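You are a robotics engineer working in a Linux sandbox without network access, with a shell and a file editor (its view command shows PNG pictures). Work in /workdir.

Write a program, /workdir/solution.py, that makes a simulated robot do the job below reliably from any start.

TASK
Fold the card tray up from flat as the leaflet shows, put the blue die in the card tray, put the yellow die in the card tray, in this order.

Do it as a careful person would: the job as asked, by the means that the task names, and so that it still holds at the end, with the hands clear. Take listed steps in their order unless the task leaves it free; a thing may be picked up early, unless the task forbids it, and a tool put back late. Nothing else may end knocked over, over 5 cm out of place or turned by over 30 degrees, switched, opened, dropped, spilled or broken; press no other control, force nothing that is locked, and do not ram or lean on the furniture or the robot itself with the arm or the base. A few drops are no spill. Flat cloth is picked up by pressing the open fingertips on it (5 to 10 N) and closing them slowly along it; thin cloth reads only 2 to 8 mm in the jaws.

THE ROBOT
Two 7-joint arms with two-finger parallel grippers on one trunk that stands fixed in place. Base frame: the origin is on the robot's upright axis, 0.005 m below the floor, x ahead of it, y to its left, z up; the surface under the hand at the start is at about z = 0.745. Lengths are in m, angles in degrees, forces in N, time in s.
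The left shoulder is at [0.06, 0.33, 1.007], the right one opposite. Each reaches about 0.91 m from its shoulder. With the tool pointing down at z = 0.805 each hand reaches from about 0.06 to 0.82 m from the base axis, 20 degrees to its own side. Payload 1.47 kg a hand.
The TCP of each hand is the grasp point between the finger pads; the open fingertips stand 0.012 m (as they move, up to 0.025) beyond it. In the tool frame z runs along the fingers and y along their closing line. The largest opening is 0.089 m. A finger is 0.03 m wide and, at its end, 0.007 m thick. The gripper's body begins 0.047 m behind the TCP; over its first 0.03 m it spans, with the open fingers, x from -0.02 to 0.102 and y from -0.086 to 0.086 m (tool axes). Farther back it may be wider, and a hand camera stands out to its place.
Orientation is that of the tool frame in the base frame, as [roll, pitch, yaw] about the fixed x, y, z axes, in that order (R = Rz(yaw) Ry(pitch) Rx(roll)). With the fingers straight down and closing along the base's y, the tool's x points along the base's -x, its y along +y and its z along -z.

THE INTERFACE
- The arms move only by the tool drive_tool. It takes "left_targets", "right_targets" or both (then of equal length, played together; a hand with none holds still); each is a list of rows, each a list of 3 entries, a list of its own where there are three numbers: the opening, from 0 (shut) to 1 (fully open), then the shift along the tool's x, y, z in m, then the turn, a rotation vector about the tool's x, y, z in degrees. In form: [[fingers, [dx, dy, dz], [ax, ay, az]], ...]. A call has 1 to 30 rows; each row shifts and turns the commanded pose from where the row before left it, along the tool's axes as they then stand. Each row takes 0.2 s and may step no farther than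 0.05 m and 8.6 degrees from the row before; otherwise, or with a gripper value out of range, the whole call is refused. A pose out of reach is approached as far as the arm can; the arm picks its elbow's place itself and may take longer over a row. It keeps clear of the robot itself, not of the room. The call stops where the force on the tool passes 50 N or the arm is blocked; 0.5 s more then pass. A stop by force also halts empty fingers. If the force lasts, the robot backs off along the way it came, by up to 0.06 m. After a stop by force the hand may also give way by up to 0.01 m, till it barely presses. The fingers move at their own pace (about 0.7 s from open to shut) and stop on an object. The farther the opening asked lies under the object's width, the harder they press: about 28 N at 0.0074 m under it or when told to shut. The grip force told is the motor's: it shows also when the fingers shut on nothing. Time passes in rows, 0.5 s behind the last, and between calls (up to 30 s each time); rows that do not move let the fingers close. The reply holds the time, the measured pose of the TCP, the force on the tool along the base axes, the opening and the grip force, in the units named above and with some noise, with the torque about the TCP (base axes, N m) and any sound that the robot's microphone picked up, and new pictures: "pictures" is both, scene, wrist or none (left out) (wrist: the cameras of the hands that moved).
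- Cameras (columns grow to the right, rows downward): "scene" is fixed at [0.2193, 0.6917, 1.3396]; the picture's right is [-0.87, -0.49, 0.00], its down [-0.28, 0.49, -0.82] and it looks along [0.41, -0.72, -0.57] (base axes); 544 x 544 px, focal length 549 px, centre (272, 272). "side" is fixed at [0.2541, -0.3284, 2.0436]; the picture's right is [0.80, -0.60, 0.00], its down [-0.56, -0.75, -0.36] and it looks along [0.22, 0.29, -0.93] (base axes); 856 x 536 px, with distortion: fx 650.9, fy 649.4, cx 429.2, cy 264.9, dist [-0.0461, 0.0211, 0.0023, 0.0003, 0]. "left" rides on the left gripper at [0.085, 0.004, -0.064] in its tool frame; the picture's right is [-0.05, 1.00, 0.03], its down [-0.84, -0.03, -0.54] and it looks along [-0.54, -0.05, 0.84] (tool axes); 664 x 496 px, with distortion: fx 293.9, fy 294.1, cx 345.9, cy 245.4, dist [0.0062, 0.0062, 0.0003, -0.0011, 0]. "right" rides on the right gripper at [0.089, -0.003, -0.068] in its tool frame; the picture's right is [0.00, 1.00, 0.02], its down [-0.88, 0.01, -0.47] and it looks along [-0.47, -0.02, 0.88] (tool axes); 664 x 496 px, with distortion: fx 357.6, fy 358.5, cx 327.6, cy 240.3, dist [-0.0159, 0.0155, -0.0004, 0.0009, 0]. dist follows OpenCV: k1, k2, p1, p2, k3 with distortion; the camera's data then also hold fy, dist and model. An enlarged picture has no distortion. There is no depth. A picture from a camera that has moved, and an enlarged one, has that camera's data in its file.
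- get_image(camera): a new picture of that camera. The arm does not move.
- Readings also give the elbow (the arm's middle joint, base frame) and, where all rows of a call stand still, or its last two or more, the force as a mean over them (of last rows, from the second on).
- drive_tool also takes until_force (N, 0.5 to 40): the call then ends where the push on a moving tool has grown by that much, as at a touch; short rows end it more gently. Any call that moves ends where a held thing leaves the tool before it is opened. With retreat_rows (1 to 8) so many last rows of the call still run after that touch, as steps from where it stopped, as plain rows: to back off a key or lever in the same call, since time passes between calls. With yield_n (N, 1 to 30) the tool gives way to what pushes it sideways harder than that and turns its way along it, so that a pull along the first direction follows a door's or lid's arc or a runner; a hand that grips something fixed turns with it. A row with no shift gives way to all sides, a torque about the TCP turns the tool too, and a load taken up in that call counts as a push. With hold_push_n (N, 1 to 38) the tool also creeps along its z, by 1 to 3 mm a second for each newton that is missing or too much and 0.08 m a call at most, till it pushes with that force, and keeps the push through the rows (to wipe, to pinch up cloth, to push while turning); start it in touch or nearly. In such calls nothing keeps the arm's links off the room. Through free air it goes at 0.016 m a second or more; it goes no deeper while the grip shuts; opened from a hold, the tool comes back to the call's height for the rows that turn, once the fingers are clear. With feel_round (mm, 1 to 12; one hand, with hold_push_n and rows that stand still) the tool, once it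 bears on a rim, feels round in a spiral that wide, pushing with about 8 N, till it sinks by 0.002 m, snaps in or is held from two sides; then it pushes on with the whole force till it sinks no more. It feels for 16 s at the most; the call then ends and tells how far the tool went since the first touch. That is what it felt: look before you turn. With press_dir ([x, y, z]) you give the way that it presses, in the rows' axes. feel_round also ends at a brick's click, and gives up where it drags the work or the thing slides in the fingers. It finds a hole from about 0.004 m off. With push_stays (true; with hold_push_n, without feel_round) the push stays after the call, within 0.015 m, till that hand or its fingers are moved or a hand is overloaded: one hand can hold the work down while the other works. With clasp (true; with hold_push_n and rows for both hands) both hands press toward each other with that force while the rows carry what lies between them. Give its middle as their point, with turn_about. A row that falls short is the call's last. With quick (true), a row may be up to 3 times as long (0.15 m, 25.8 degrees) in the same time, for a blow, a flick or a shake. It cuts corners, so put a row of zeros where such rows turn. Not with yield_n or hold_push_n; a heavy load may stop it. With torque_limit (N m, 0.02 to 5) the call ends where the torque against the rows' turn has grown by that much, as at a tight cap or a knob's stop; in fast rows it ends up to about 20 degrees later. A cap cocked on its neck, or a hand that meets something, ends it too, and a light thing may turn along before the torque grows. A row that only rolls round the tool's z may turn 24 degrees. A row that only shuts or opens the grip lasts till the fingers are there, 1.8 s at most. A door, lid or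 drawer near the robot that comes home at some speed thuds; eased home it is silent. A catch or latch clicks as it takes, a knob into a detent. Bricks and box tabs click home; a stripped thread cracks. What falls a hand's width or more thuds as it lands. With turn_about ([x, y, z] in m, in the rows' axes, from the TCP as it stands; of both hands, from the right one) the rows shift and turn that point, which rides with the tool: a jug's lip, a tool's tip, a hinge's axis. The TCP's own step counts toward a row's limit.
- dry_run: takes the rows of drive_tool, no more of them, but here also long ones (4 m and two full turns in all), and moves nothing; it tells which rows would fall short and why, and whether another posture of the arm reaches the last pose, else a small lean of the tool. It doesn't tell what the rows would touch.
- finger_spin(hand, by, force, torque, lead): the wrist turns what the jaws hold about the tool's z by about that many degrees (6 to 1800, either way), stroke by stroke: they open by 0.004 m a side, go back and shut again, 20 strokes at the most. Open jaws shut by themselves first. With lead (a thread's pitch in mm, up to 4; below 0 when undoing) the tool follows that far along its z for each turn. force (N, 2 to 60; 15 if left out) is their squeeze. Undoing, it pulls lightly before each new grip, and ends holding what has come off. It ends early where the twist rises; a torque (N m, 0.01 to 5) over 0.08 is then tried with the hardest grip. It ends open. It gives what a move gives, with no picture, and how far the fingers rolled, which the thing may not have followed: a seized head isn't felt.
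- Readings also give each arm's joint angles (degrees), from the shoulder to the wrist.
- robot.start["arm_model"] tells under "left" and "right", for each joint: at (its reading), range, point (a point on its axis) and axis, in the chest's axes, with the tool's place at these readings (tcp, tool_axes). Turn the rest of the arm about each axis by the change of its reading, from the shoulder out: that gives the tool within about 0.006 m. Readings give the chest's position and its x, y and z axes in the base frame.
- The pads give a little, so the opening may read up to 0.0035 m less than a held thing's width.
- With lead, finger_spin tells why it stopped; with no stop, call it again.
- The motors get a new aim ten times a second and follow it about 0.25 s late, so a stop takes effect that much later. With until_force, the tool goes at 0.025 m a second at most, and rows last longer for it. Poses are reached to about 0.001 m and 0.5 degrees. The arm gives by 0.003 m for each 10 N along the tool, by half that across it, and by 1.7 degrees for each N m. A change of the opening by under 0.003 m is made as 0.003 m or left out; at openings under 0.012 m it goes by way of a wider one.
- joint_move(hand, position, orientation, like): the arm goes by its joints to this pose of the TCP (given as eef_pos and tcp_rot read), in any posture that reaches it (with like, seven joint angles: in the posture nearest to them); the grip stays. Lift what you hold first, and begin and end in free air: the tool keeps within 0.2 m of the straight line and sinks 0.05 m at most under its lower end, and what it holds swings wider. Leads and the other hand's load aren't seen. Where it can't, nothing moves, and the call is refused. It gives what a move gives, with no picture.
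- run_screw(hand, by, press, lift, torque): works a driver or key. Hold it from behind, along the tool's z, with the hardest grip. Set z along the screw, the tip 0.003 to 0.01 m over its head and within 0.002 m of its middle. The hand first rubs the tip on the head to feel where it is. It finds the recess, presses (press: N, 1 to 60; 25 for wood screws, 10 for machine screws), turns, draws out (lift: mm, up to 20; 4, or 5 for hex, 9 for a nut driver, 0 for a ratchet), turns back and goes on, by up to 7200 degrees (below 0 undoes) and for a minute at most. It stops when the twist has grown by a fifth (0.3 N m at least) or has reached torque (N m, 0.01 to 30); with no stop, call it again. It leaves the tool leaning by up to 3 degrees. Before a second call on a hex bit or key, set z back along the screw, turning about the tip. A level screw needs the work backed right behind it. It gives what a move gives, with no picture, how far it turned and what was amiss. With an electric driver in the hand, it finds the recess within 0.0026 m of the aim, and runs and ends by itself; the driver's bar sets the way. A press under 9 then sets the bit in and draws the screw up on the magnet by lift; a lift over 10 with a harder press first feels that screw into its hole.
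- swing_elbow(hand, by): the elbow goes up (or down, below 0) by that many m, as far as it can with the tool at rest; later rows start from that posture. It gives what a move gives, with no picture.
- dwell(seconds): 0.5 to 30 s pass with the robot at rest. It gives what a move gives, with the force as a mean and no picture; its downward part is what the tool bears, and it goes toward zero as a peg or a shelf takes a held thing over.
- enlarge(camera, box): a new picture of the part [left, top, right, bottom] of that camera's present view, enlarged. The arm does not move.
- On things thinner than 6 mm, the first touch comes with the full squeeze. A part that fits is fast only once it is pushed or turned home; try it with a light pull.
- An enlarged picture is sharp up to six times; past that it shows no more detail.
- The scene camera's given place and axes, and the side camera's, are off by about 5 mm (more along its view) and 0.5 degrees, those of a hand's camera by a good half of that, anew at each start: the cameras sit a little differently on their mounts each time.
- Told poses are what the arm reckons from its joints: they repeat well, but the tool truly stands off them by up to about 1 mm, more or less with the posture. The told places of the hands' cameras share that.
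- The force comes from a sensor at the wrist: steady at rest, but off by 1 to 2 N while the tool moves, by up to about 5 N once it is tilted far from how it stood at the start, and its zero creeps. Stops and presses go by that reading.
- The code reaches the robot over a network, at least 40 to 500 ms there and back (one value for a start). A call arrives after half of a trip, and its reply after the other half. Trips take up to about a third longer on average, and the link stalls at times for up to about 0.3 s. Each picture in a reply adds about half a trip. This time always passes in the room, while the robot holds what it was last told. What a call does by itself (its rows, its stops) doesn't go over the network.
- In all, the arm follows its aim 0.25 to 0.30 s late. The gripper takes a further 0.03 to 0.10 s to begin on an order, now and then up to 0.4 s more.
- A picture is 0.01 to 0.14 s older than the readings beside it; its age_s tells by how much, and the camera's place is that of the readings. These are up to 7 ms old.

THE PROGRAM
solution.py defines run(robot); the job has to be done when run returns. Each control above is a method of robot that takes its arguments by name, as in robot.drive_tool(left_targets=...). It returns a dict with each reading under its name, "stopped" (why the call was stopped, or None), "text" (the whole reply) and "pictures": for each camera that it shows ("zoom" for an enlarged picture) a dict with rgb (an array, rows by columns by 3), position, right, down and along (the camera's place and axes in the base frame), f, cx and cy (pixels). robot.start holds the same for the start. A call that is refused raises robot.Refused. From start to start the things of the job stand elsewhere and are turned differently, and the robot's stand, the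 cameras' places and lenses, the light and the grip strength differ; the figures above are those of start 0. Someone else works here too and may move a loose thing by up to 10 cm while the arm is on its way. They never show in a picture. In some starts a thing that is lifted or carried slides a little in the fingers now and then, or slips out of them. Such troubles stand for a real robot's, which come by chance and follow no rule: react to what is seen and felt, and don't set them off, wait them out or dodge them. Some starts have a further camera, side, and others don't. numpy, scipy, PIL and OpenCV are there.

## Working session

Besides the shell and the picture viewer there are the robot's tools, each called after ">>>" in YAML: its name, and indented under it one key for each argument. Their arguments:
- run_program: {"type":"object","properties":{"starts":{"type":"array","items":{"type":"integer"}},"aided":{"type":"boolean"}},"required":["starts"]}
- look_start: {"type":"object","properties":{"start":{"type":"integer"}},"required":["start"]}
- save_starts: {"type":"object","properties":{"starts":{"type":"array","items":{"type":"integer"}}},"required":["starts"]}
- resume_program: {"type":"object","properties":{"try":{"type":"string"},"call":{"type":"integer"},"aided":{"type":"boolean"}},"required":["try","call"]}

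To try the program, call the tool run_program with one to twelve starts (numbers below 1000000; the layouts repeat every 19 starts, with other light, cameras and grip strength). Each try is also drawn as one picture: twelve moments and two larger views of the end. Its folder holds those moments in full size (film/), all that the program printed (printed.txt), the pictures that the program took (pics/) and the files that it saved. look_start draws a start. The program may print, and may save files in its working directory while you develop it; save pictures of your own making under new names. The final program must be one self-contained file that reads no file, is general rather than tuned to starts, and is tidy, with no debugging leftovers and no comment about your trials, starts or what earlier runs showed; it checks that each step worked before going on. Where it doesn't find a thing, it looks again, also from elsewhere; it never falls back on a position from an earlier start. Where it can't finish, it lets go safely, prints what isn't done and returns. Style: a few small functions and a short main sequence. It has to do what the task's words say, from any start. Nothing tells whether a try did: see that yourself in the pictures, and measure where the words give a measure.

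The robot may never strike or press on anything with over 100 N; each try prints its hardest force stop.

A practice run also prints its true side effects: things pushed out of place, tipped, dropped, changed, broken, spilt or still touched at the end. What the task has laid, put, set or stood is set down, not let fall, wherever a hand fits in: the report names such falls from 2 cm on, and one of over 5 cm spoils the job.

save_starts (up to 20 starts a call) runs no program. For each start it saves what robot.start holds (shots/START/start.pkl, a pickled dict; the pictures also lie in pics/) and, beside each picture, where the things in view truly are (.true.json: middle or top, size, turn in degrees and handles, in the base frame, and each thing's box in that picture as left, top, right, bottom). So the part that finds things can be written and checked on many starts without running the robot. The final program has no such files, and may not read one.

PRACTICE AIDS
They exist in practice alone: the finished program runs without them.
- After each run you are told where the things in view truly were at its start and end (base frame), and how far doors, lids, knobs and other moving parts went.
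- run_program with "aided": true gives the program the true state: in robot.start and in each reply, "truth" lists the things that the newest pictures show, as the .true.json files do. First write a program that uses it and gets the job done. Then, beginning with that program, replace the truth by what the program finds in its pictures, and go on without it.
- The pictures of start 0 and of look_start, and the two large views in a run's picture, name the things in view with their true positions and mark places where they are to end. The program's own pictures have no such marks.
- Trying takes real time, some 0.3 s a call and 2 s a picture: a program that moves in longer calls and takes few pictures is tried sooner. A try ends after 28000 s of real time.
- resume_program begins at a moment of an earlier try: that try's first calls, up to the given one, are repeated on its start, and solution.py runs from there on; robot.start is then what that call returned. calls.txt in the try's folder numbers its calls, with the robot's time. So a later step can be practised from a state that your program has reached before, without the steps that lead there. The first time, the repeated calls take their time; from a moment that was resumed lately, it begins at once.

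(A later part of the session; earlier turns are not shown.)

```bash
cd /workdir && cat p2_tray.py && cat p3_see.py
```

```text
# ------------------------------------------------------------------ tray

# One quarter of the flat blank: each panel's parent, crease and cut edge.
PANELS = {
    'floor': (None, None, []),
    '{end} slots': ('floor', None,
                    [(19.5, 89.3), (45.3, 89.3), (45.3, 94), (19.5, 94), (19.5, 89.3)]),
    '{wall} wall': ('floor', [(61.5, 89), (61.5, 0)], [(114, 0), (114, 95.2)]),
    '{end} {wall} ear': ('{wall} wall', [(65, 95.2), (112, 95.2)],
                         [(112.3, 95.2), (110, 127), (96.5, 152), (68.5, 152)]),
    '{end} outer wall': ('floor', [(0, 98), (60, 98)], [(62.7, 98), (62.7, 151.3)]),
    '{end} wall top': ('{end} outer wall', [(0, 151.3), (58, 151.3)], []),
    '{end} inner wall': ('{end} wall top', [(0, 158), (58, 158)],
                         [(58.7, 158), (55.7, 208.8), (43, 208.8), (42, 212),
                          (22, 212), (21, 208.8), (0, 208.8)]),
}
# Where the visible corner of a squarely bent crease lies from its axis.
CORNERS = {'{wall} wall': (1, 0, 1), '{end} wall top': (0, -1, -1),
           '{end} inner wall': (0, -1, -1)}
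CARD = 3  # thickness
RIM = 54  # height of the standing walls


def chop(line, z):
    """Cut a polyline at height z into pieces about 8 mm long: (n, 2, 3) end points."""
    pieces = []
    for start, end in zip(line, line[1:]):
        count = int(np.hypot(*np.subtract(end, start)) / 8 + 0.5)
        points = np.linspace([*start, z], [*end, z], count + 1)
        pieces += zip(points, points[1:])
    return np.reshape(pieces, (-1, 2, 3))


CUTS = {panel: chop(cut, CARD) for panel, (_, _, cut) in PANELS.items()}
CREASES = {panel: chop(crease, CARD / 2) for panel, (_, crease, _) in PANELS.items() if crease}
QUARTERS = [(panel.format(end=end, wall=wall), panel, end, wall)
            for panel in PANELS for end in SIDE for wall in WALL]


class Tray:
    """Where the tray lies and how far each of its creases is bent."""

    def __init__(self, origin, yaw=0, bend=None):
        self.origin = np.array(origin, float)
        self.yaw = yaw
        self.bend = bend or {name: 0 for name, *_ in QUARTERS}

    def moved(self, x, y, yaw):
        return Tray(self.origin + [x, y, 0], self.yaw + yaw, dict(self.bend))

    def bent(self, bend):
        return Tray(self.origin, self.yaw, {**self.bend, **bend})

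    def curl(self, end):
        return self.bend[end + ' wall top'] + self.bend[end + ' inner wall']

    def point(self, point):
        return self.origin + np.dot(point, rot('z', self.yaw).T)

    def local(self, point):
        return (point - self.origin) @ rot('z', self.yaw)

    def pose(self, point, turn=DOWN, opening=SHUT, corner=0):
        return tip_pose(self.point(point), rot('z', self.yaw) @ turn, opening, corner)

    def in_sight(self):
        """The panels that no curled end flap covers."""
        return {name for name, _, end, _ in QUARTERS if 'wall' in name or self.curl(end) < 70}

    def edges(self, names):
        """The named panels' cut edges and sharp creases, as pieces in the base frame."""
        found = []
        for name, panel, end, wall in QUARTERS:
            if name not in names:
                continue
            pieces = self.flat_edges(panel, self.bend[name])
            while PANELS[panel][1]:
                angle = self.bend[panel.format(end=end, wall=wall)]
                start, stop = CREASES[panel][0]
                axis = (stop - start) / np.linalg.norm(stop - start)
                pieces = start + (pieces - start) @ cv2.Rodrigues(axis * np.radians(angle))[0].T
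                panel = PANELS[panel][0]
            found.append(pieces * [WALL[wall], SIDE[end], 1])
        return self.point(np.concatenate(found))

    @staticmethod
    def flat_edges(panel, angle):
        pieces = [CUTS[panel]]
        if angle > 20 and '{wall}' in panel:  # seen edge-on, both faces show
            pieces.append(CUTS[panel] - [0, 0, CARD])
        if angle > 70 and panel in CORNERS:
            pieces.append(CREASES[panel] + np.multiply(CORNERS[panel], CARD / 2))
        return np.concatenate(pieces)


# ------------------------------------------------------------------ seeing

CELL = 2  # top views of the table cover this grid
GRID = np.stack(np.meshgrid(np.arange(100, 960, CELL), np.arange(-680, 680, CELL),
                            indexing='ij'), axis=-1)


class View:
    """A hand camera's picture, its told place corrected by a shift and a small turn."""

    def __init__(self, picture, correction):
        self.picture = picture
        self.correction = correction
        self.colour = np.log(cv2.GaussianBlur(picture['rgb'].astype(np.float32), (0, 0), 0.6) + 10)
        warmth = self.colour[..., 0] - self.colour[..., 2]
        self.shade = np.dstack([self.colour.mean(axis=2), 1.5 * warmth])

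    def project(self, points):
        camera = self.picture
        axes = np.array([camera['right'], camera['down'], camera['along']]).T
        rays = (points - camera['position'] * 1000) @ axes - self.correction[:3]
        rays = rays @ cv2.Rodrigues(np.radians(self.correction[3:]))[0]
        x, y = np.moveaxis(rays[..., :2] / np.maximum(rays[..., 2:], 1), -1, 0)
        k1, k2, p1, p2, k3 = camera.get('dist', np.zeros(5))
        r2 = np.minimum(x * x + y * y, 2.5)
        gain = 1 + r2 * (k1 + r2 * (k2 + r2 * k3)) + 2 * (p1 * y + p2 * x)
        return np.stack([camera['cx'] + camera['f'] * (x * gain + p2 * r2),
                         camera['cy'] + camera.get('fy', camera['f']) * (y * gain + p1 * r2)], -1)

    def top_view(self, image, z):
        return sample(image, self.project(np.dstack([GRID, np.full(GRID.shape[:2], z)])))

    def line_field(self, z):
        """Edges in the top view at height z, as (cos, sin) of twice their direction."""
        top = cv2.GaussianBlur(self.top_view(self.shade, z), (0, 0), 0.8)
        along = (cv2.Sobel(top, -1, 1, 0) - 1j * cv2.Sobel(top, -1, 0, 1)) / 8
        field = np.nan_to_num((along ** 2).sum(axis=2))
        field /= abs(field) + 0.03 ** 2
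        return np.dstack([field.real, field.imag])

    def contrast(self, pieces, offsets=(0,)):
        """Contrast across each piece at these offsets (px), and the pieces' normals."""
        ends = self.project(pieces)
        run = ends[:, 1] - ends[:, 0]
        length = np.linalg.norm(run, axis=1, keepdims=True) + 1e-6
        normal = run[:, ::-1] * [1, -1] / length
        across = np.add.outer([0.7, -0.7], offsets)[..., None, None, None] * normal
        shade = sample(self.shade, across + np.linspace(ends[:, 0], ends[:, 1], 11)[1::2])
        step = np.linalg.norm((shade[0] - shade[1]).mean(axis=1), axis=-1)
        return np.nan_to_num(step) * np.minimum(length.T / 5, 1), normal


def sample(image, pixels):
    """The image's values at these pixels, NaN outside it."""
    flat = pixels.astype(np.float32).reshape(-1, *pixels.shape[-2:])
    values = cv2.remap(image, flat, None, cv2.INTER_LINEAR, borderValue=(np.nan,) * 3)
    return values.reshape(*pixels.shape[:-1], -1)


def support(views, tray, names):
    """How well the pictures bear out the edges of the named panels."""
    pieces = tray.edges(names)
    steps = np.array([view.contrast(pieces)[0][0] for view in views])
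    return np.mean(steps ** 2 / (steps ** 2 + 0.08 * steps + 0.003))


def search_tray(views, tray, names, yaws):
    """Where on the table the named panels' edges match best, to a few mm."""
    yaws, half, scores = list(yaws), 56, 0
    for z in tray.origin[2] + np.array([CARD, RIM]):
        pieces = tray.edges(names)
        pieces = tray.local(pieces[(abs(pieces[..., 2] - z) < 5).all(axis=1)]) @ [1, 1j, 0]
        field = cv2.GaussianBlur(sum(view.line_field(z) for view in views), (0, 0), 1.5)
        field = np.pad(field[::2, ::2], [(half, half), (half, half), (0, 0)])
        matches = []
        for yaw in yaws:
            turned = pieces * np.exp(1j * np.radians(yaw))
            cells = turned.mean(axis=1) / (2 * CELL) + (half + 0.5) * (1 + 1j)
            twice = 2 * np.angle(turned[:, 1] - turned[:, 0])
            pattern = np.zeros((2 * half + 1, 2 * half + 1, 2), np.float32)
            pattern[cells.real.astype(int), cells.imag.astype(int)] = np.c_[np.cos(twice),
                                                                            np.sin(twice)]
            matches.append(cv2.matchTemplate(field, pattern, cv2.TM_CCORR))
        scores = scores + np.array(matches)
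    k, row, column = np.unravel_index(scores.argmax(), scores.shape)
    return Tray([*GRID[2 * row, 2 * column], tray.origin[2]], yaws[k], tray.bend)


def settle_tray(views, tray, names, reach):
    """Refine the tray's place by the named panels, within about that reach."""
    for scale in reach, reach / 2, reach / 4:
        for move in (0, 1, 0), (1, 0, 0), (0, 0, 0.6):
            tray = max((tray.moved(*np.multiply(move, k)) for k in np.linspace(-scale, scale, 13)),
                       key=partial(support, views, names=names))
    return tray


def read_bends(views, tray, name, angles):
    """The tray with the named crease set to the angle that the pictures show."""
    end = name.split()[0]
    if 'outer' not in name:
        choices = [{name: angle} for angle in angles]
    else:
        choices = [{name: angle, end + ' wall top': 0.6 * curl, end + ' inner wall': 0.4 * curl}
                   for angle in range(0, 70, 3) for curl in range(0, 115, 5)]
    return max(map(tray.bent, choices), key=partial(support, views, names=set(choices[0])))


def fit_tray(views, tray, handled=None):
    """Find the tray anew; the handled crease may be at any angle, others near their last."""
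    known = {name for name in tray.in_sight() if not moves_with(name, handled)}
    tray = search_tray(views, tray, known, tray.yaw + np.arange(-24, 25, 1.5))
    tray = settle_tray(views, tray, known, 4)
    walls = [wall + ' wall' for wall in WALL]
    for reach in 4, 1.5:
        slots = {name for name in known if 'slots' in name}
        if slots:
            tray = settle_tray(views, tray, slots, reach)
            for name in walls:
                if tray.bend[name] > 5 and name != handled:
                    tray = read_bends(views, tray, name, tray.bend[name] + np.arange(-14, 14, 0.7))
    if handled:
        tray = read_bends(views, tray, handled, range(-20 if 'ear' in handled else 0, 110))
    return tray


def moves_with(name, handled):
    """Whether a panel hangs on the handled one."""
    if not handled:
        return False
    if 'outer' in handled:
        return name.startswith(handled.split()[0]) and 'wall' in name
    return handled.replace(' wall', '') in name


def calibrate(views, tray):
    """Each hand camera's correction, from its views of the flat blank from two sides."""
    pieces = tray.edges(tray.in_sight())
    local = tray.local(pieces)
    spread = np.r_[50, 50, 20, [2, 2, 3, 0.25, 0.25, 0.25] * 2]

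    def apply(guess):
        for hand, correction in zip(SIDE, guess[3:].reshape(2, 6)):
            for view in views[hand]:
                view.correction = correction
        return tray.moved(*guess[:3]).point(local)

    def across(view, pieces, normal):
        return (view.project(pieces.mean(axis=1)) * normal).sum(axis=1)

    def misfit(guess):
        pieces = apply(guess)
        errors = np.concatenate([(across(view, pieces, normal) - seen)[clear]
                                 for view, normal, seen, clear in marks])
        return np.r_[errors / (1 + (4 * errors / reach) ** 2) ** 0.4, guess / spread]

    guess = np.zeros(15)
    for reach in 12, 7, 4, 2.5, 2:
        pieces, marks, offsets = apply(guess), [], np.linspace(-reach, reach, 33)
        for view in sum(views.values(), []):
            steps, normal = view.contrast(pieces, offsets)
            seen = across(view, pieces, normal) + offsets[steps.argmax(axis=0)]
            marks.append((view, normal, seen, steps.max(axis=0) > 0.06))
        guess = least_squares(misfit, guess, x_scale=spread).x
    return dict(zip(SIDE, guess[3:].reshape(2, 6)))


def find_table_edge(views, tray):
    """The nearest long straight line in front of the blank, as x at y = 0 and slope."""
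    field = sum(view.line_field(tray.origin[2]) for view in views)
    field[(abs(tray.local(np.dstack([GRID, 0 * GRID[..., 0]]))[..., :2]) < [122, 220]).all(-1)] = 0
    along, backs = np.arange(-450, 450, 4), np.arange(120, 400, CELL)
    lines = []
    for angle in np.arange(-20, 20.1, 0.5):
        x = tray.origin[0] - backs[:, None] - along * sin(angle)
        y = tray.origin[1] + along * cos(angle) + 0 * x
        values = np.nan_to_num(sample(field, ((np.dstack([x, y]) - GRID[0, 0]) / CELL)[..., ::-1]))
        scores = -values.mean(axis=1) @ [cos(2 * angle), sin(2 * angle)]
        lines += [(score, back, angle) for score, back in zip(scores, backs)]
    nearest = min((back for score, back, _ in lines if score > 0.3), default=None)
    if nearest is None:
        return None
    _, back, angle = max(line for line in lines if line[1] < nearest + 10)
    slope = -sin(angle) / cos(angle)
    return tray.origin[0] - back - slope * tray.origin[1], slope
```

```bash
cd /workdir && cat p4_fold.py
```

```text
# ------------------------------------------------------------------ folding

def parked(tray, hand):
    return tip_pose(tray.origin + [0, 190 * SIDE[hand], 140], SLANT[hand], 0.4)


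def feel_table(job):
    """Find the table's height by touching the blank."""
    arms, tray = job.arms, job.tray
    high, low, deep = (tip_pose(tray.origin + [0, 30, z], SLANT['left'], SHUT, -16)
                       for z in (130, 25, -20))
    arms.play({'left': [high, low], 'right': [parked(tray, 'right')] * 2})
    arms.touch('left', deep, 4)
    tray.origin[2] = arms.tip('left', -16)[2] - 3


def drag_blank(job, goal):
    """Drag the flat blank to goal, square to the robot, by fingertips set in two slots."""
    arms, tray = job.arms, job.tray
    slot = np.array([32.4 * np.sign(tray.yaw or 1), 91.6, 0])

    def spot(hand, z, share=0):
        point = tray.origin + (goal - tray.origin) * share + [0, 0, z]
        point += rot('z', tray.yaw * (1 - share)) @ slot * SIDE[hand]
        return tip_pose(point, rot('z', tray.yaw * (1 - share)) @ SLANT[hand], 0, -16)

    arms.play({hand: [spot(hand, 130), spot(hand, 12)] for hand in SIDE})
    arms.play({hand: [spot(hand, -5, share) for share in (0, *np.linspace(0, 1, 7))]
               for hand in SIDE}, step=6)
    arms.play({hand: [spot(hand, 20, 1)] for hand in SIDE}, step=5)
    tray.origin, tray.yaw = goal, 0


def slide_tray(job, goal):
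    """Slide the tray to goal, square to the robot, by its raised front wall."""
    arms, tray = job.arms, job.tray

    def grip(z, opening):
        return tray.pose([-63, 0, z], SLANT['left'], opening)

    arms.play({'left': [grip(130, 0.35), grip(32, 0.35)], 'right': [parked(tray, 'right')] * 2})
    arms.move('left', grip(32, 0))
    tray.origin, tray.yaw = goal, 0
    arms.play({'left': [grip(32, 0)], 'right': [parked(tray, 'right')]}, step=6)
    arms.move('left', grip(32, 0.35))


def pin(job, hand, y, lean=0):
    """Hold the floor down, leaning along x by that force against the other hand."""
    arms, tray = job.arms, job.tray

    def spot(z):
        return tray.pose([-8 * np.sign(lean), y * SIDE[hand], z], SLANT[hand], 0.16)

    arms.play({hand: [spot(120), spot(120), spot(18)],
               OTHER[hand]: [parked(tray, OTHER[hand])] * 3})
    rest = arms.force(hand)
    arms.touch(hand, spot(-5), 4)
    arms.press(hand, 28)
    for _ in range(2):
        excess = (arms.force(hand) - rest + [lean, 0, 0]) * [1, 1, 0]
        if np.linalg.norm(excess) > 2:
            arms.press(hand, 28, 0.6 * excess)
            job.strain[hand] = job.strain.get(hand, 0) + 0.6 * excess


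def pushing(tray, yaw, side, opening, first, second=None, y=0, pitch=-1.5):
    """The pose that pushes a flap inward with the sides of both fingers.

    first and second are each finger's distance from the tray's middle and height.
    """
    second = second or first
    out, up = np.subtract(first, second) / (opening * SPAN + 7)
    skew = np.degrees([-np.arcsin(side * out), np.arcsin(up / np.sqrt(1 - out ** 2))])
    turn = rot('z', yaw) @ rot('yzx', [side * pitch, *skew]) @ DOWN
    out, z = np.add(first, second) / 2
    return tray.pose(rot('z', yaw) @ [side * out, y, z], turn, opening, 16 * side)


def catch_edge(arms, hand, pose, edge, force, lift):
    """Get under a flat flap: one finger rubs its edge up, the other slips below.

    Returns how far the hand has to aim beyond the edge to keep that force on it.
    """
    inward = pose((0, 0)).tcp - pose((1, 0)).tcp
    lag, out = 3.5, edge + 5
    arms.move(hand, pose((out + 3, 90)), pose((out + 3, 25)), pose((out, 4), (out + lag, 6)))
    rest = arms.force(hand)

    def missing():
        return force + inward @ (arms.force(hand) - rest)

    arms.touch(hand, pose((out, -5), (out + lag, -3)), 2, step=1)
    z = (arms.aim[hand].tcp - pose((out, 0), (out + lag, 2)).tcp)[2] - 0.8
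    out = edge - force * GIVE
    for _ in range(3):
        arms.move(hand, pose((out, z), (out + lag, z + 2.5)), step=4)
        out -= missing() * GIVE
        if missing() < force / 4:
            break
    out -= 1
    arms.move(hand, pose((out, z + lift), (out + lag, z + 2.5)), step=3)
    out -= missing() * GIVE
    z += (arms.aim[hand].tcp - arms.pose(hand).tcp)[2]
    arms.move(hand, pose((out, z + lift), (out + lag, z + 2.5)),
              pose((out - 0.5, z + lift), (out - 0.5, z + 2.5)),
              pose((out - 0.5 + lag, z + lift), (out - 1, z + 4)),
              pose((out - 1 + lag, z + lift + 1), (out - 1.5, z + 7)), step=3)
    return edge - out + 1.5 + np.clip(missing() * GIVE, 0, 3)


def lift_wall(job, wall):
    """Raise a long wall off the table."""
    arms, side = job.arms, WALL[wall]
    y = 35 if wall == 'front' else -10
    pose = partial(pushing, job.tray, 0, side, 0.45, y=y)
    pin(job, 'left', 45, 5 * side)
    arms.move('right', pose((125, 110), y=-150))
    ahead = catch_edge(arms, 'right', pose, 114, 9, 9)
    for angle, y in (20, y), (35, y), (50, y), (65, y / 2 - 15), (75, -35):
        out, z = 61.5 + 52 * cos(angle) - ahead, min(38, 52 * sin(angle) - 3)
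        arms.move('right', pose((out + 3, z + 2), (out, z), y=y), step=6)
    arms.move('right', pose((55, 40), y=-45), pose((112, 40), y=-45), step=8)
    arms.move('right', pose((112, 90), y=-80), pose((60, 120), y=-170))


def bend_wall(job, wall, far):
    """Bend a raised long wall over to that angle and let it spring back."""
    arms, side = job.arms, WALL[wall]
    pose = partial(pushing, job.tray, 0, side, 0.45, y=-45)

    def arc(*angles):
        return [pose((61.5 + 52 * cos(angle), min(40, 52 * sin(angle) - 5)) if angle < 90
                     else (61.5 + 40 * cos(angle), 1.5 + 40 * sin(angle))) for angle in angles]

    now = job.tray.bend[wall]
    pin(job, 'left', 45, 5 * side)
    arms.move('right', pose((120, 110), y=-150), pose((120, 90)),
              pose((120, min(40, 52 * sin(now - 8) - 5))))
    arms.move('right', *arc(*np.linspace(now - 8, far, 9)), step=7)
    arms.wait(10)
    arms.move('right', *arc(*np.linspace(far, 70, 7)), pose((105, 45)), step=5)
    arms.move('right', pose((105, 90), y=-80), pose((60, 120), y=-170))


def fold_ear(job, hand, wall):
    """Sweep an ear round into the tray, well past square."""
    arms, tray = job.arms, job.tray
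    mirror = np.array([WALL[wall], SIDE[hand], 1])

    def sweep(angle, z=12):
        x = 65 - 34 * sin(angle) + 1.5 * cos(angle) + 16 * np.clip(2 * cos(angle), -1, 1)
        y = 95 + 34 * cos(angle) + 1.5 * sin(angle) + 9 * np.clip(3 * sin(angle), 0, 1)
        return tray.pose(mirror * [x, y, z])

    pin(job, OTHER[hand], 46)
    arms.move(hand, *(tray.pose(mirror * [120, 110, z]) for z in (90, 12)))
    for angle in 0, 60, 115:
        arms.move(hand, sweep(angle), sweep(angle + 30), step=8)
    arms.wait(5)
    arms.move(hand, sweep(120), sweep(90), sweep(70), sweep(70, 90), step=15)


def lift_end(job, hand):
    """Raise an end flap and fold it against the ears."""
    arms = job.arms
    pose = partial(pushing, job.tray, 90 * SIDE[hand], 1, 0.62)
    pin(job, OTHER[hand], 42)
    catch_edge(arms, hand, pose, 212, 4, 12)
    for out, z, pitch in ((206, 22, 0), (196, 42, 10), (175, 62, 20),
                          (145, 72, 25), (120, 70, 25), (95, 70, 25)):
        arms.move(hand, pose((out, z), pitch=pitch), step=8)
    arms.wait(3)
    arms.move(hand, pose((170, 70), pitch=25), pose((210, 80), pitch=25), step=20)


def straddling(tray, hand, inner, outer):
    """The pose with the two pads' tips at these (y, z) across an end wall."""
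    out, up = np.subtract(outer, inner)
    y, z = np.add(inner, outer) / 2
    turn = rot('x', SIDE[hand] * np.degrees(np.arctan2(up, out))) @ DOWN
    return tray.pose([0, SIDE[hand] * y, z], turn, np.hypot(out, up) / SPAN)


def roll_end(job, hand):
    """Roll an end flap over the ears and press its tabs into their slots.

    One finger curls the inner wall down while the other backs the outer wall.
    """
    arms, tray, side = job.arms, job.tray, SIDE[hand]
    pose = partial(straddling, tray, hand)
    pin(job, OTHER[hand], 34)
    if tray.bend[hand, 'top'] + tray.bend[hand, 'inner'] < 60:
        over = (200, 75), (165, 78), (137, 93), (108, 100), (84, 96), (74, 85)
    else:
        over = (200, 72), (110, 72), (88, 74)
    over = [pose((y, z), (y + 29, z - 34)) for y, z in ((215, 130), *over)]
    arms.move(hand, *over[:2])
    arms.move(hand, *over[2:], pose((69, 77), (104, 46)), pose((67, 67), (103, 42)), step=5)
    for tips in ((66, 57, 102, 37), (66, 48, 101, 32), (66, 39, 100.5, 28), (69, 30, 100, 24),
                 (70, 20, 100, 17), (70, 10, 100, 10), (72, 14, 102, 14), (77, 16, 102, 16),
                 (82, 18, 102, 18), (86, 20, 102, 20)):
        arms.move(hand, pose(tips[:2], tips[2:]), step=4)
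    arms.move(hand, *[tray.pose([0, 95 * side, 22], DOWN, 0)] * 3)
    if arms.gap(hand) > 12:  # the tabs stub on the floor: rock them free
        for lean in 12, 0:
            arms.move(hand, tray.pose([0, 95 * side, 24], rot('x', -lean * side) @ DOWN, 0))
    gap = arms.gap(hand)
    if gap < 12:
        arms.move(hand, tray.pose([0, 102 * side, 21], DOWN, 0))
        for y, z in (107, 20), (108, 9), (95, 14):
            arms.move(hand, tray.pose([0, y * side, z], DOWN, 0.16), step=4)
    arms.move(hand, *[tray.pose([0, 95 * side, 20], DOWN, min(1, (gap + 22) / SPAN))] * 3)
    arms.rise(hand, tray.origin[2] + 110)
    if gap > 12:
        raise Failed('the inner wall did not come down')
    arms.move(hand, *(tray.pose([0, 95 * side, z]) for z in (110, 110, 64)))
    arms.touch(hand, tray.pose([0, 95 * side, 48]), 3)
    arms.move(hand, arms.shifted(hand, [0, 0, -13]), step=2)


# ------------------------------------------------------------------ dice

def carry_die(job, hand, die, width, place, yaw):
    """Pick a die up and set it down on the tray's floor with the hand at that yaw."""
    arms, tray = job.arms, job.tray

    def over(point, z, yaw, gap):
        point = np.append(point[:2], tray.origin[2] + z)
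        pose = tip_pose(point, rot('z', yaw) @ DOWN, width / SPAN)
        return pose._replace(opening=min(1, (width + gap) / SPAN))

    def check_grip():
        if abs(arms.gap(hand) - width) > 9:
            raise Failed('the die is not in the jaws')

    across, place, yaw = 90 * SIDE[hand], tray.point([*place, 0]), tray.yaw + yaw
    arms.move(hand, over(die, 110, across, 30), over(die, 32, across, 30))
    if arms.move(hand, over(die, 3, across, 30), step=5, until_force=8):
        raise Failed('a finger landed on something')
    arms.move(hand, over(die, 3, across, -18))
    check_grip()
    arms.move(hand, over(die, 80, across, -18), step=15)
    check_grip()
    arms.move(hand, over(place, 80, yaw, -18), over(place, 26, yaw, -18), step=20)
    check_grip()
    arms.touch(hand, over(place, -2, yaw, -18), 4)
    arms.move(hand, arms.aim[hand]._replace(opening=(arms.gap(hand) + 10) / SPAN))
```

```bash
cd /workdir && cat x1.py && cat x2.py && cat b1.sh b2.sh && cat t1.py data.py
```

```text
# aided scaffolding: truth in place of vision, pictures taken for later
import builtins,pickle
def log(*a):
    with open('log.txt','a') as f: builtins.print(*a,file=f)
def trace(*a):
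    with open('trace.txt','a') as f: builtins.print(*a,file=f)
np.set_printoptions(suppress=True,linewidth=200)
KEYS={**{w:w+' wall' for w in WALL},**{(h,w):h+' '+w+' ear' for h in SIDE for w in WALL},**{(h,k):h+' '+n for h in SIDE for k,n in(('outer','outer wall'),('top','wall top'),('inner','inner wall'))}}
class Spy:
    def __init__(s,r): s.r=r; s.start=r.start; s.Refused=r.Refused; s.T={}; s.n=0; s.job=None; s.note(r.start,'start')
    def angles(s): return ' '.join('%.0f'%s.T[n]['now']+(' |' if i in(1,5,8) else '') if n in s.T else '-' for i,n in enumerate(KEYS.values()))
    def note(s,r,name):
        for t in r.get('truth',[]): s.T[t['name'].replace('card tray ','')]=t
        if s.job and s.job.tray and 'left_eef_pos' in r:
            a=Arms.__new__(Arms); a.reply=r; t=s.job.tray; F=rot('z',t.yaw); f=lambda v,k=0:','.join('%.*f'%(k,x) for x in v); c=s.T.get('card tray')
            trace(s.n,'t%.0f'%r['time_s'],*[h[0].upper()+' '+f(F.T@(a.tip(h)-t.origin))+' f '+f(F.T@a.force(h))+' g%.0f'%a.gap(h)+' e'+f(a.pose(h).tcp-s.job.arms.aim[h].tcp) for h in SIDE],'[',s.angles(),']',c and f(F.T@(np.array(c['centre'])*1000-t.origin))+' %.0f'%((c['yaw']+180)%180-90),(r['stopped'] or '')[:30],*[l for l in r['text'].split('\n') if 'heard' in l])
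        with open('text.txt','a') as f: builtins.print('##',s.n,r['text'],file=f)
        return r
    def __getattr__(s,name):
        def call(**k):
            s.n+=1; return s.note(getattr(s.r,name)(**k),name)
        return call
class Job:
    def __init__(s,robot): s.spy=robot; s.arms=Arms(robot); s.tray=None; s.strain={}; robot.job=s; s.k=0
def snap(job,poses,tag):
    job.arms.play({h:[p] for h,p in poses.items()})
    job.arms.play({h:[p] for h,p in poses.items()},pictures='wrist'); job.arms.sync(*poses)
    pickle.dump(dict(tag=tag,call=job.spy.n,truth=job.spy.T,pics={h:{k:v for k,v in job.arms.reply['pictures'][h].items() if k!='rgb'} for h in poses},z=job.tray and job.tray.origin[2]),open('snap%03d.pkl'%job.spy.n,'wb'))
    return [View(job.arms.reply['pictures'][h]) for h in poses]
def learn(job):
    T=job.spy.T; t=T['card tray']
    if job.tray is None: job.tray=Tray(0,0,t['foot_top_z'][0]*1000,0)
    job.tray.origin[:2]=np.array(t['centre'][:2])*1000; job.tray.yaw=(t['yaw']+180)%180-90
    job.tray.bend={k:T[n]['now'] if n in T else 0 for k,n in KEYS.items()}
    job.dice={n:np.array(T[n+' die']['centre'])*1000 for n in('blue','yellow') if n+' die' in T}
def clear(job,worker='right'):
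    arms=job.arms; z=job.tray.origin[2]+125
    arms.rise(worker,z); arms.move(worker,parked(job.tray,worker))
    h=OTHER[worker]
    if h in job.strain: arms.move(h,arms.shifted(h,[0,0,18]-job.strain.pop(h)),step=5)
    arms.rise(h,z)
def look(job,tag=''):
    snap(job,{h:job.arms.viewpoint(h,job.tray.origin+[0,85*s,300]) for h,s in SIDE.items()},'look'); learn(job)
    log(job.spy.n,tag,job.tray.origin.round(1),job.tray.yaw,job.spy.angles())
def place(job,margin,end=None):
    lo=job.dice['yellow'][1]+(285 if end=='right' else 245); hi=job.dice['blue'][1]-(290 if end=='left' else 250)
    y=min(max(-35,lo),hi) if end!='right' else max(min(-35,hi),lo)
    e=job.edge(y)
    return np.array([np.clip(500,e+margin,e+160),y,job.tray.origin[2]])
def room(job,margin,end=None):
    g=place(job,margin,end)
    if np.abs(g-job.tray.origin).max()>12: G=g.round(); slide_tray(job,g); clear(job); look(job,'slide %s'%G)
def until(job,key,least,hand,op,*a,tries=3):
    for k in range(tries):
        if job.tray.bend[key]>=least: return
        try: op(job,*a)
        except Failed as e: log('   failed:',str(e)[:100])
        clear(job,hand); look(job,op.__name__+str(a))
    if job.tray.bend[key]<least-8: raise Failed(str(key))
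def run(robot):
    job=Job(Spy(robot)); job.spy.note(robot.start,'')
    P={h:tip_pose(np.array([470+30*s,230*s,1040]),SLANT[h],1) for h,s in SIDE.items()}
    for h in P: job.arms.swing(h,P[h])
    V=snap(job,P,'survey'); learn(job); log(*[np.round(job.arms.reply[h+'_joint angles']) for h in SIDE])
    V+=[View(robot.start['pictures'][n]) for n in('left','right','scene')]
    Fs=[field(*plan(v,740)) for v in V]; b,b2=blank(sum(Fs[:2]))
    w=np.exp(1j*np.radians(b[3])); G=(XS[:,None]+1j*YS-complex(b[1],b[2]))/w; out=(abs(G.real)>126)|(abs(G.imag)>225)
    e,e2=edge([F*out for F in Fs],b[1:3]); log('blank',np.round(b,2),round(b2,2),job.tray.origin,job.tray.yaw,'edge',np.round(e,2),np.round(e2,2))
    job.edge=lambda y:b[1]+(e[1]-(y-b[2])*sin(e[2]))/cos(e[2])
    try:
        feel_table(job); clear(job); look(job,'felt')
        snap(job,{h:job.arms.viewpoint(h,job.tray.origin+[-170,115*s,300],DOWN) for h,s in SIDE.items()},'cal'); look(job)
        for k in range(3):
            g=place(job,135); G=g.round()
            if np.abs(g-job.tray.origin).max()<10 and abs(job.tray.yaw)<4: break
            drag_blank(job,g); clear(job); look(job,'drag %s'%G)
        for w in WALL:
            if w=='back': room(job,88)
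            until(job,w,25,'right',lift_wall,w); until(job,w,78,'right',bend_wall,w,158 if w=='back' else 154)
        for h in SIDE:
            for w in WALL: until(job,(h,w),75,h,fold_ear,h,w)
        for h in SIDE:
            room(job,88,h); until(job,(h,'outer'),35,h,lift_end,h)
        for h in SIDE:
            for w in WALL: until(job,w,85,'right',bend_wall,w,104,tries=1)
            until(job,(h,'inner'),80,h,roll_end,h)
        for h,n,pl,yaw in(('left','blue',(0,22),0),('right','yellow',(0,-55),-90)):
            job.arms.move(OTHER[h],parked(job.tray,OTHER[h]))
            snap(job,{h:job.arms.viewpoint(h,job.dice[n]+[0,0,230])},n); learn(job)
            try: carry_die(job,h,job.dice[n],job.spy.T[n+' die']['size'][0]*1000,pl,yaw)
            except Failed as e: log('   failed',e)
            clear(job,h); look(job,n); log(job.dice[n]-job.tray.origin)
    except Failed as e: log('FAILED',e); clear(job)
    log('t',job.arms.reply['time_s'])
(cat p1_base.py p2_tray.py; sed -n '/^class View/,/^if __name__/p' v1.py | head -n -1; cat p4_fold.py x1.py x2.py) > solution.py; python mock.py
(cat p1_base.py p2_tray.py; sed -n '/^class View/,/^if __name__/p' v1.py | head -n -1; cat p4_fold.py x1.py x2.py y1.py y2.py) > solution.py; python mock.py
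import sys,time,warnings
exec(''.join(open(f).read() for f in('p1_base.py','p2_tray.py','p3_see.py')))
from data import snaps
np.set_printoptions(suppress=True,linewidth=200)
def true(s):
    T=s['truth']; t=T['card tray']; flip=t['yaw']>0; sw=dict(left='right',right='left',front='back',back='front')
    b={' '.join(sw.get(w,w) if flip else w for w in n.split()):v['now'] for n,v in T.items() if 'now' in v}
    return Tray([*np.array(t['centre'][:2])*1000,t['foot_top_z'][0]*1000],(t['yaw']+180)%180-90).bent(b)
def V(s,C=None): return [View(p,C[h] if C else np.zeros(6)) for h,p in s['pics'].items()]
if __name__=='__main__':
  for r in sys.argv[1:]:
    S=snaps(r); v=V(S[0]); t=Tray([0,0,740]); t=search_tray(v,t,t.in_sight(),range(-90,90,2)); print(r,(t.origin-true(S[0]).origin)[:2],t.yaw-true(S[0]).yaw,'edge',np.round(find_table_edge(v,t),2))
    t.origin[2]=S[1]['z']; t=fit_tray(V(S[1]),t); print(' uncal',(t.origin-true(S[1]).origin).round(1))
    C=calibrate(dict(zip(SIDE,map(list,zip(V(S[1]),V(S[2]))))),t); print(' ',*[c.round(2) for c in C.values()])
    prev=true(S[1]); o=[]
    for s in S[3:]:
        if s['tag']!='look': continue
        T=true(s); ch=[n for n in T.bend if abs(T.bend[n]-prev.bend[n])>20]; prev=T; h=ch[0] if ch else None
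        if h and ('top' in h or 'inner' in h): h=h.split()[0]+' outer wall'
        if h and 'outer' in h and T.bend[h]>80: e=h.split()[0]; t=t.bent({h:89.5,e+' wall top':88,e+' inner wall':92,'front wall':88.5,'back wall':88.5}); h=None
        if abs(t.yaw-T.yaw)>15: t.yaw=0
        v=V(s,C); t0=time.time(); t=fit_tray(v,t,h); d=t.origin-T.origin
        o.append('%d:%.1f,%.1f,%.1f w%.0f,%.0f s%.2f'%(s['call'],d[0],d[1],t.yaw-T.yaw,*[t.bend[w+' wall']-T.bend[w+' wall'] for w in WALL],support(v,t,t.in_sight()))+(' %s %.0f/%.0f'%(h.split()[-1][0],t.bend[h],T.bend[h]) if h else '')+(' c%.0f/%.0f'%(t.curl(h.split()[0]),T.curl(h.split()[0])) if h and 'outer' in h else ''))
    print('  ',' | '.join(o),'%.1fs'%(time.time()-t0))
import glob,pickle,json,cv2,numpy as np
from rect import loadpic
def snaps(d):
    d=glob.glob('runs/'+d+'*')[0]; J={f:json.load(open(f))['position'] for f in sorted(glob.glob(d+'/pics/*.json')) if 'true' not in f and '/000_' not in f}; out=[]
    for f in sorted(glob.glob(d+'/snap*.pkl')):
        s=pickle.load(open(f,'rb'))
        for h,p in s['pics'].items():
            g=next(k for k in J if k.endswith(h+'.json') and np.abs(J[k]-p['position']).max()<2e-4); J.pop(g); p['rgb']=cv2.imread(g[:-4]+'png')[...,::-1].copy(); p['file']=g[:-4]+'png'
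        out.append(s)
    return out
```

```bash
cd /workdir && cat mock.py tr.py mont.py tr.sh log.sh last.sh tw.py y1.py y2.py; ls runs | tail -8; ls shots/0 shots/0/pics; nproc
```

```text
import sys,os,json,numpy as np
from scipy.spatial.transform import Rotation as R
from tr import *
class Robot:
    class Refused(Exception): pass
    def __init__(s,n):
        s.start=start(n); s.start['truth']=list(truth(n).values()); s.r=dict(s.start); s.k=0
    def drive_tool(s,**k):
        json.dumps(k); s.r=r=dict(s.r); s.k+=1
        for h in('left','right'):
            p=np.array(r[h+'_eef_pos']); Q=R.from_euler('xyz',r[h+'_tcp_rot'],degrees=True); rows=k.get(h+'_targets',[]); assert len(rows)<=30
            for g,d,a in rows:
                assert np.linalg.norm(d)<=.05 and np.linalg.norm(a)<=8.6 and 0<=g<=1
                p=p+Q.apply(d); Q=Q*R.from_rotvec(a,degrees=True); r[h+'_opening']=g*.0887
            r[h+'_eef_pos']=p.tolist(); r[h+'_tcp_rot']=Q.as_euler('xyz',degrees=True).tolist()
        r['stopped']='as much as' if 'until_force' in k else None
        return r
    def joint_move(s,**k): json.dumps(k); return s.r
    def dwell(s,**k): return s.r
    def get_image(s,**k): return s.r
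if __name__=='__main__':
    r=Robot(3); sys.path.insert(0,'/workdir'); import solution as S; os.makedirs('/tmp/mock',exist_ok=True); os.chdir('/tmp/mock'); os.system('rm -f *')
    u=S.until
    def until(job,key,least,*a,tries=1):
        try: u(job,key,least,*a,tries=1)
        except S.Failed: pass
    S.until=until; S.run(r); print('ok',r.k)
import json,glob,pickle
def truth(s):
    T={}
    for f in glob.glob(f'shots/{s}/pics/*.true.json'):
        for t in json.load(open(f))['things']: T[t['name']]=t
    return T
def start(s): return pickle.load(open(f'shots/{s}/start.pkl','rb'))
import sys,cv2,numpy as np
# usage: mont.py out cols height files...
out,cols,h=sys.argv[1],int(sys.argv[2]),int(sys.argv[3])
ims=[]
for f in sys.argv[4:]:
    i=cv2.imread(f); i=cv2.resize(i,(int(i.shape[1]*h/i.shape[0]),h),interpolation=cv2.INTER_AREA)
    cv2.putText(i,f.split('/')[-1][:-4],(3,14),0,0.5,(0,255,255),1,cv2.LINE_AA); ims.append(i)
rows=[np.hstack(ims[k:k+cols]) for k in range(0,len(ims),cols)]
w=max(r.shape[1] for r in rows)
cv2.imwrite(out,np.vstack([np.pad(r,((0,0),(0,w-r.shape[1]),(0,0))) for r in rows]))
# usage: tr.sh run from to
d=$(ls -d runs/$1*); awk -v a=$2 -v b=$3 '$1>=a && $1<=b' $d/trace.txt | sed 's/-0\([, ]\)/0\1/g'
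for d in $(ls -d runs/*/ | sort | tail -${1:-1}); do echo $d; cat $(find $d -name log.txt); done
ls -d runs/*/ | sort | tail -1
# roll lines only, worker only
import sys,re,glob
d=sorted(glob.glob('runs/'+(sys.argv[1] if len(sys.argv)>1 else '')+'*'))[-1]
for l in open(d+'/trace.txt'):
    m=re.match(r'(\d+) t\d+ L (\S+) f (\S+) (g\S+) e\S+ R (\S+) f (\S+) (g\S+) e\S+ \[ (.*) \] (\S+) \S+ ?(.*)',re.sub(r'-0\b','0',l))
    A=m[8].split(' | ')
    for k,i in((2,2),(5,3)):
        x,y,z=map(int,m[k].split(','))
        if abs(x)<8 and 70<abs(y)<115 and z<62 and A[i].split()[0]!='-' and int(A[i].split()[0])>60: print(m[1],'LR'[i-2],abs(y),z,'f',m[k+1],m[k+2],A[0],'|',A[i],'d',m[9],m[10][-12:] if 'heard' in m[10] else '')
def head(job,hand,pinned=False):
    arms, tray = job.arms, job.tray
    pose = partial(straddling, tray, hand)
    if not pinned: pin(job, OTHER[hand], 34)
    if tray.bend[hand, 'top'] + tray.bend[hand, 'inner'] < 60:
        over = (200, 75), (165, 78), (137, 93), (108, 100), (84, 96), (74, 85)
    else:
        over = (200, 72), (110, 72), (88, 74)
    over = [pose((y, z), (y + 29, z - 34)) for y, z in ((215, 130), *over)]
    arms.move(hand, *over[:2])
    arms.move(hand, *over[2:], pose((69, 77), (104, 46)), pose((67, 67), (103, 42)), step=5)
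    do(job,hand,(66, 57, 102, 37),(66, 48, 101, 32),(66, 39, 100.5, 28), (69, 30, 100, 24))
def do(job,hand,*W,step=5):
    for w in W: job.arms.move(hand,straddling(job.tray,hand,w[:2],w[2:]),step=step)
def tail(job,hand):
    arms, tray, side = job.arms, job.tray, SIDE[hand]
    gap = arms.gap(hand)
    if gap < 12:
        arms.move(hand, tray.pose([0, 102 * side, 21], DOWN, 0))
        for y, z in ((107, 20), (108, 10), (95, 14)): arms.move(hand, tray.pose([0, y * side, z], DOWN, 0.16), step=4)
    arms.move(hand, *[tray.pose([0, 95 * side, 20], DOWN, min(1, (gap + 22) / SPAN))] * 3)
    arms.rise(hand, tray.origin[2] + 110)
    if gap<12:
        arms.move(hand, *(tray.pose([0, 95 * side, z]) for z in (110, 110, 64)))
        arms.move(hand, tray.pose([0, 95 * side, 48]), until_force=3,step=2)
        arms.move(hand, arms.shifted(hand, [0, 0, -14]), step=2)
    clear(job,hand); look(job,'roll')
def resumed(robot,z):
    job=Job(Spy(robot)); job.spy.get_image(camera='left'); job.spy.get_image(camera='right'); job.spy.get_image(camera='side'); job.tray=Tray(0,0,z,0); learn(job); return job
def pinch(job,h,y,z,lean=0): job.arms.move(h,*[job.tray.pose([0,y*SIDE[h],z],rot('x',-lean*SIDE[h])@DOWN,0)]*3)
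def run(robot):
    job=resumed(robot,734.6)
    h='left'; head(job,h); do(job,h,(70,20,100,17),(70,11,100,11),(72,15,102,15),(77,17,102,17),(82,19,102,19),(86,21,102,21),step=2); pinch(job,h,95,22); tail(job,h)
    h='right'; head(job,h); do(job,h,(70,20,100,17),(70,11,100,11),(76,15,106,15),(82,18,112,18),(88,20,112,20),(94,22,112,22),step=2); pinch(job,h,102,22); tail(job,h)
030_start16
031_start16
032_start16
033_start16
034_start13
034_start14
034_start2
034_start8
shots/0:
pics
start.pkl

shots/0/pics:
000_left.json
000_left.png
000_left.true.json
000_right.json
000_right.png
000_right.true.json
000_scene.json
000_scene.png
000_scene.true.json
000_side.json
000_side.png
000_side.true.json
2
```

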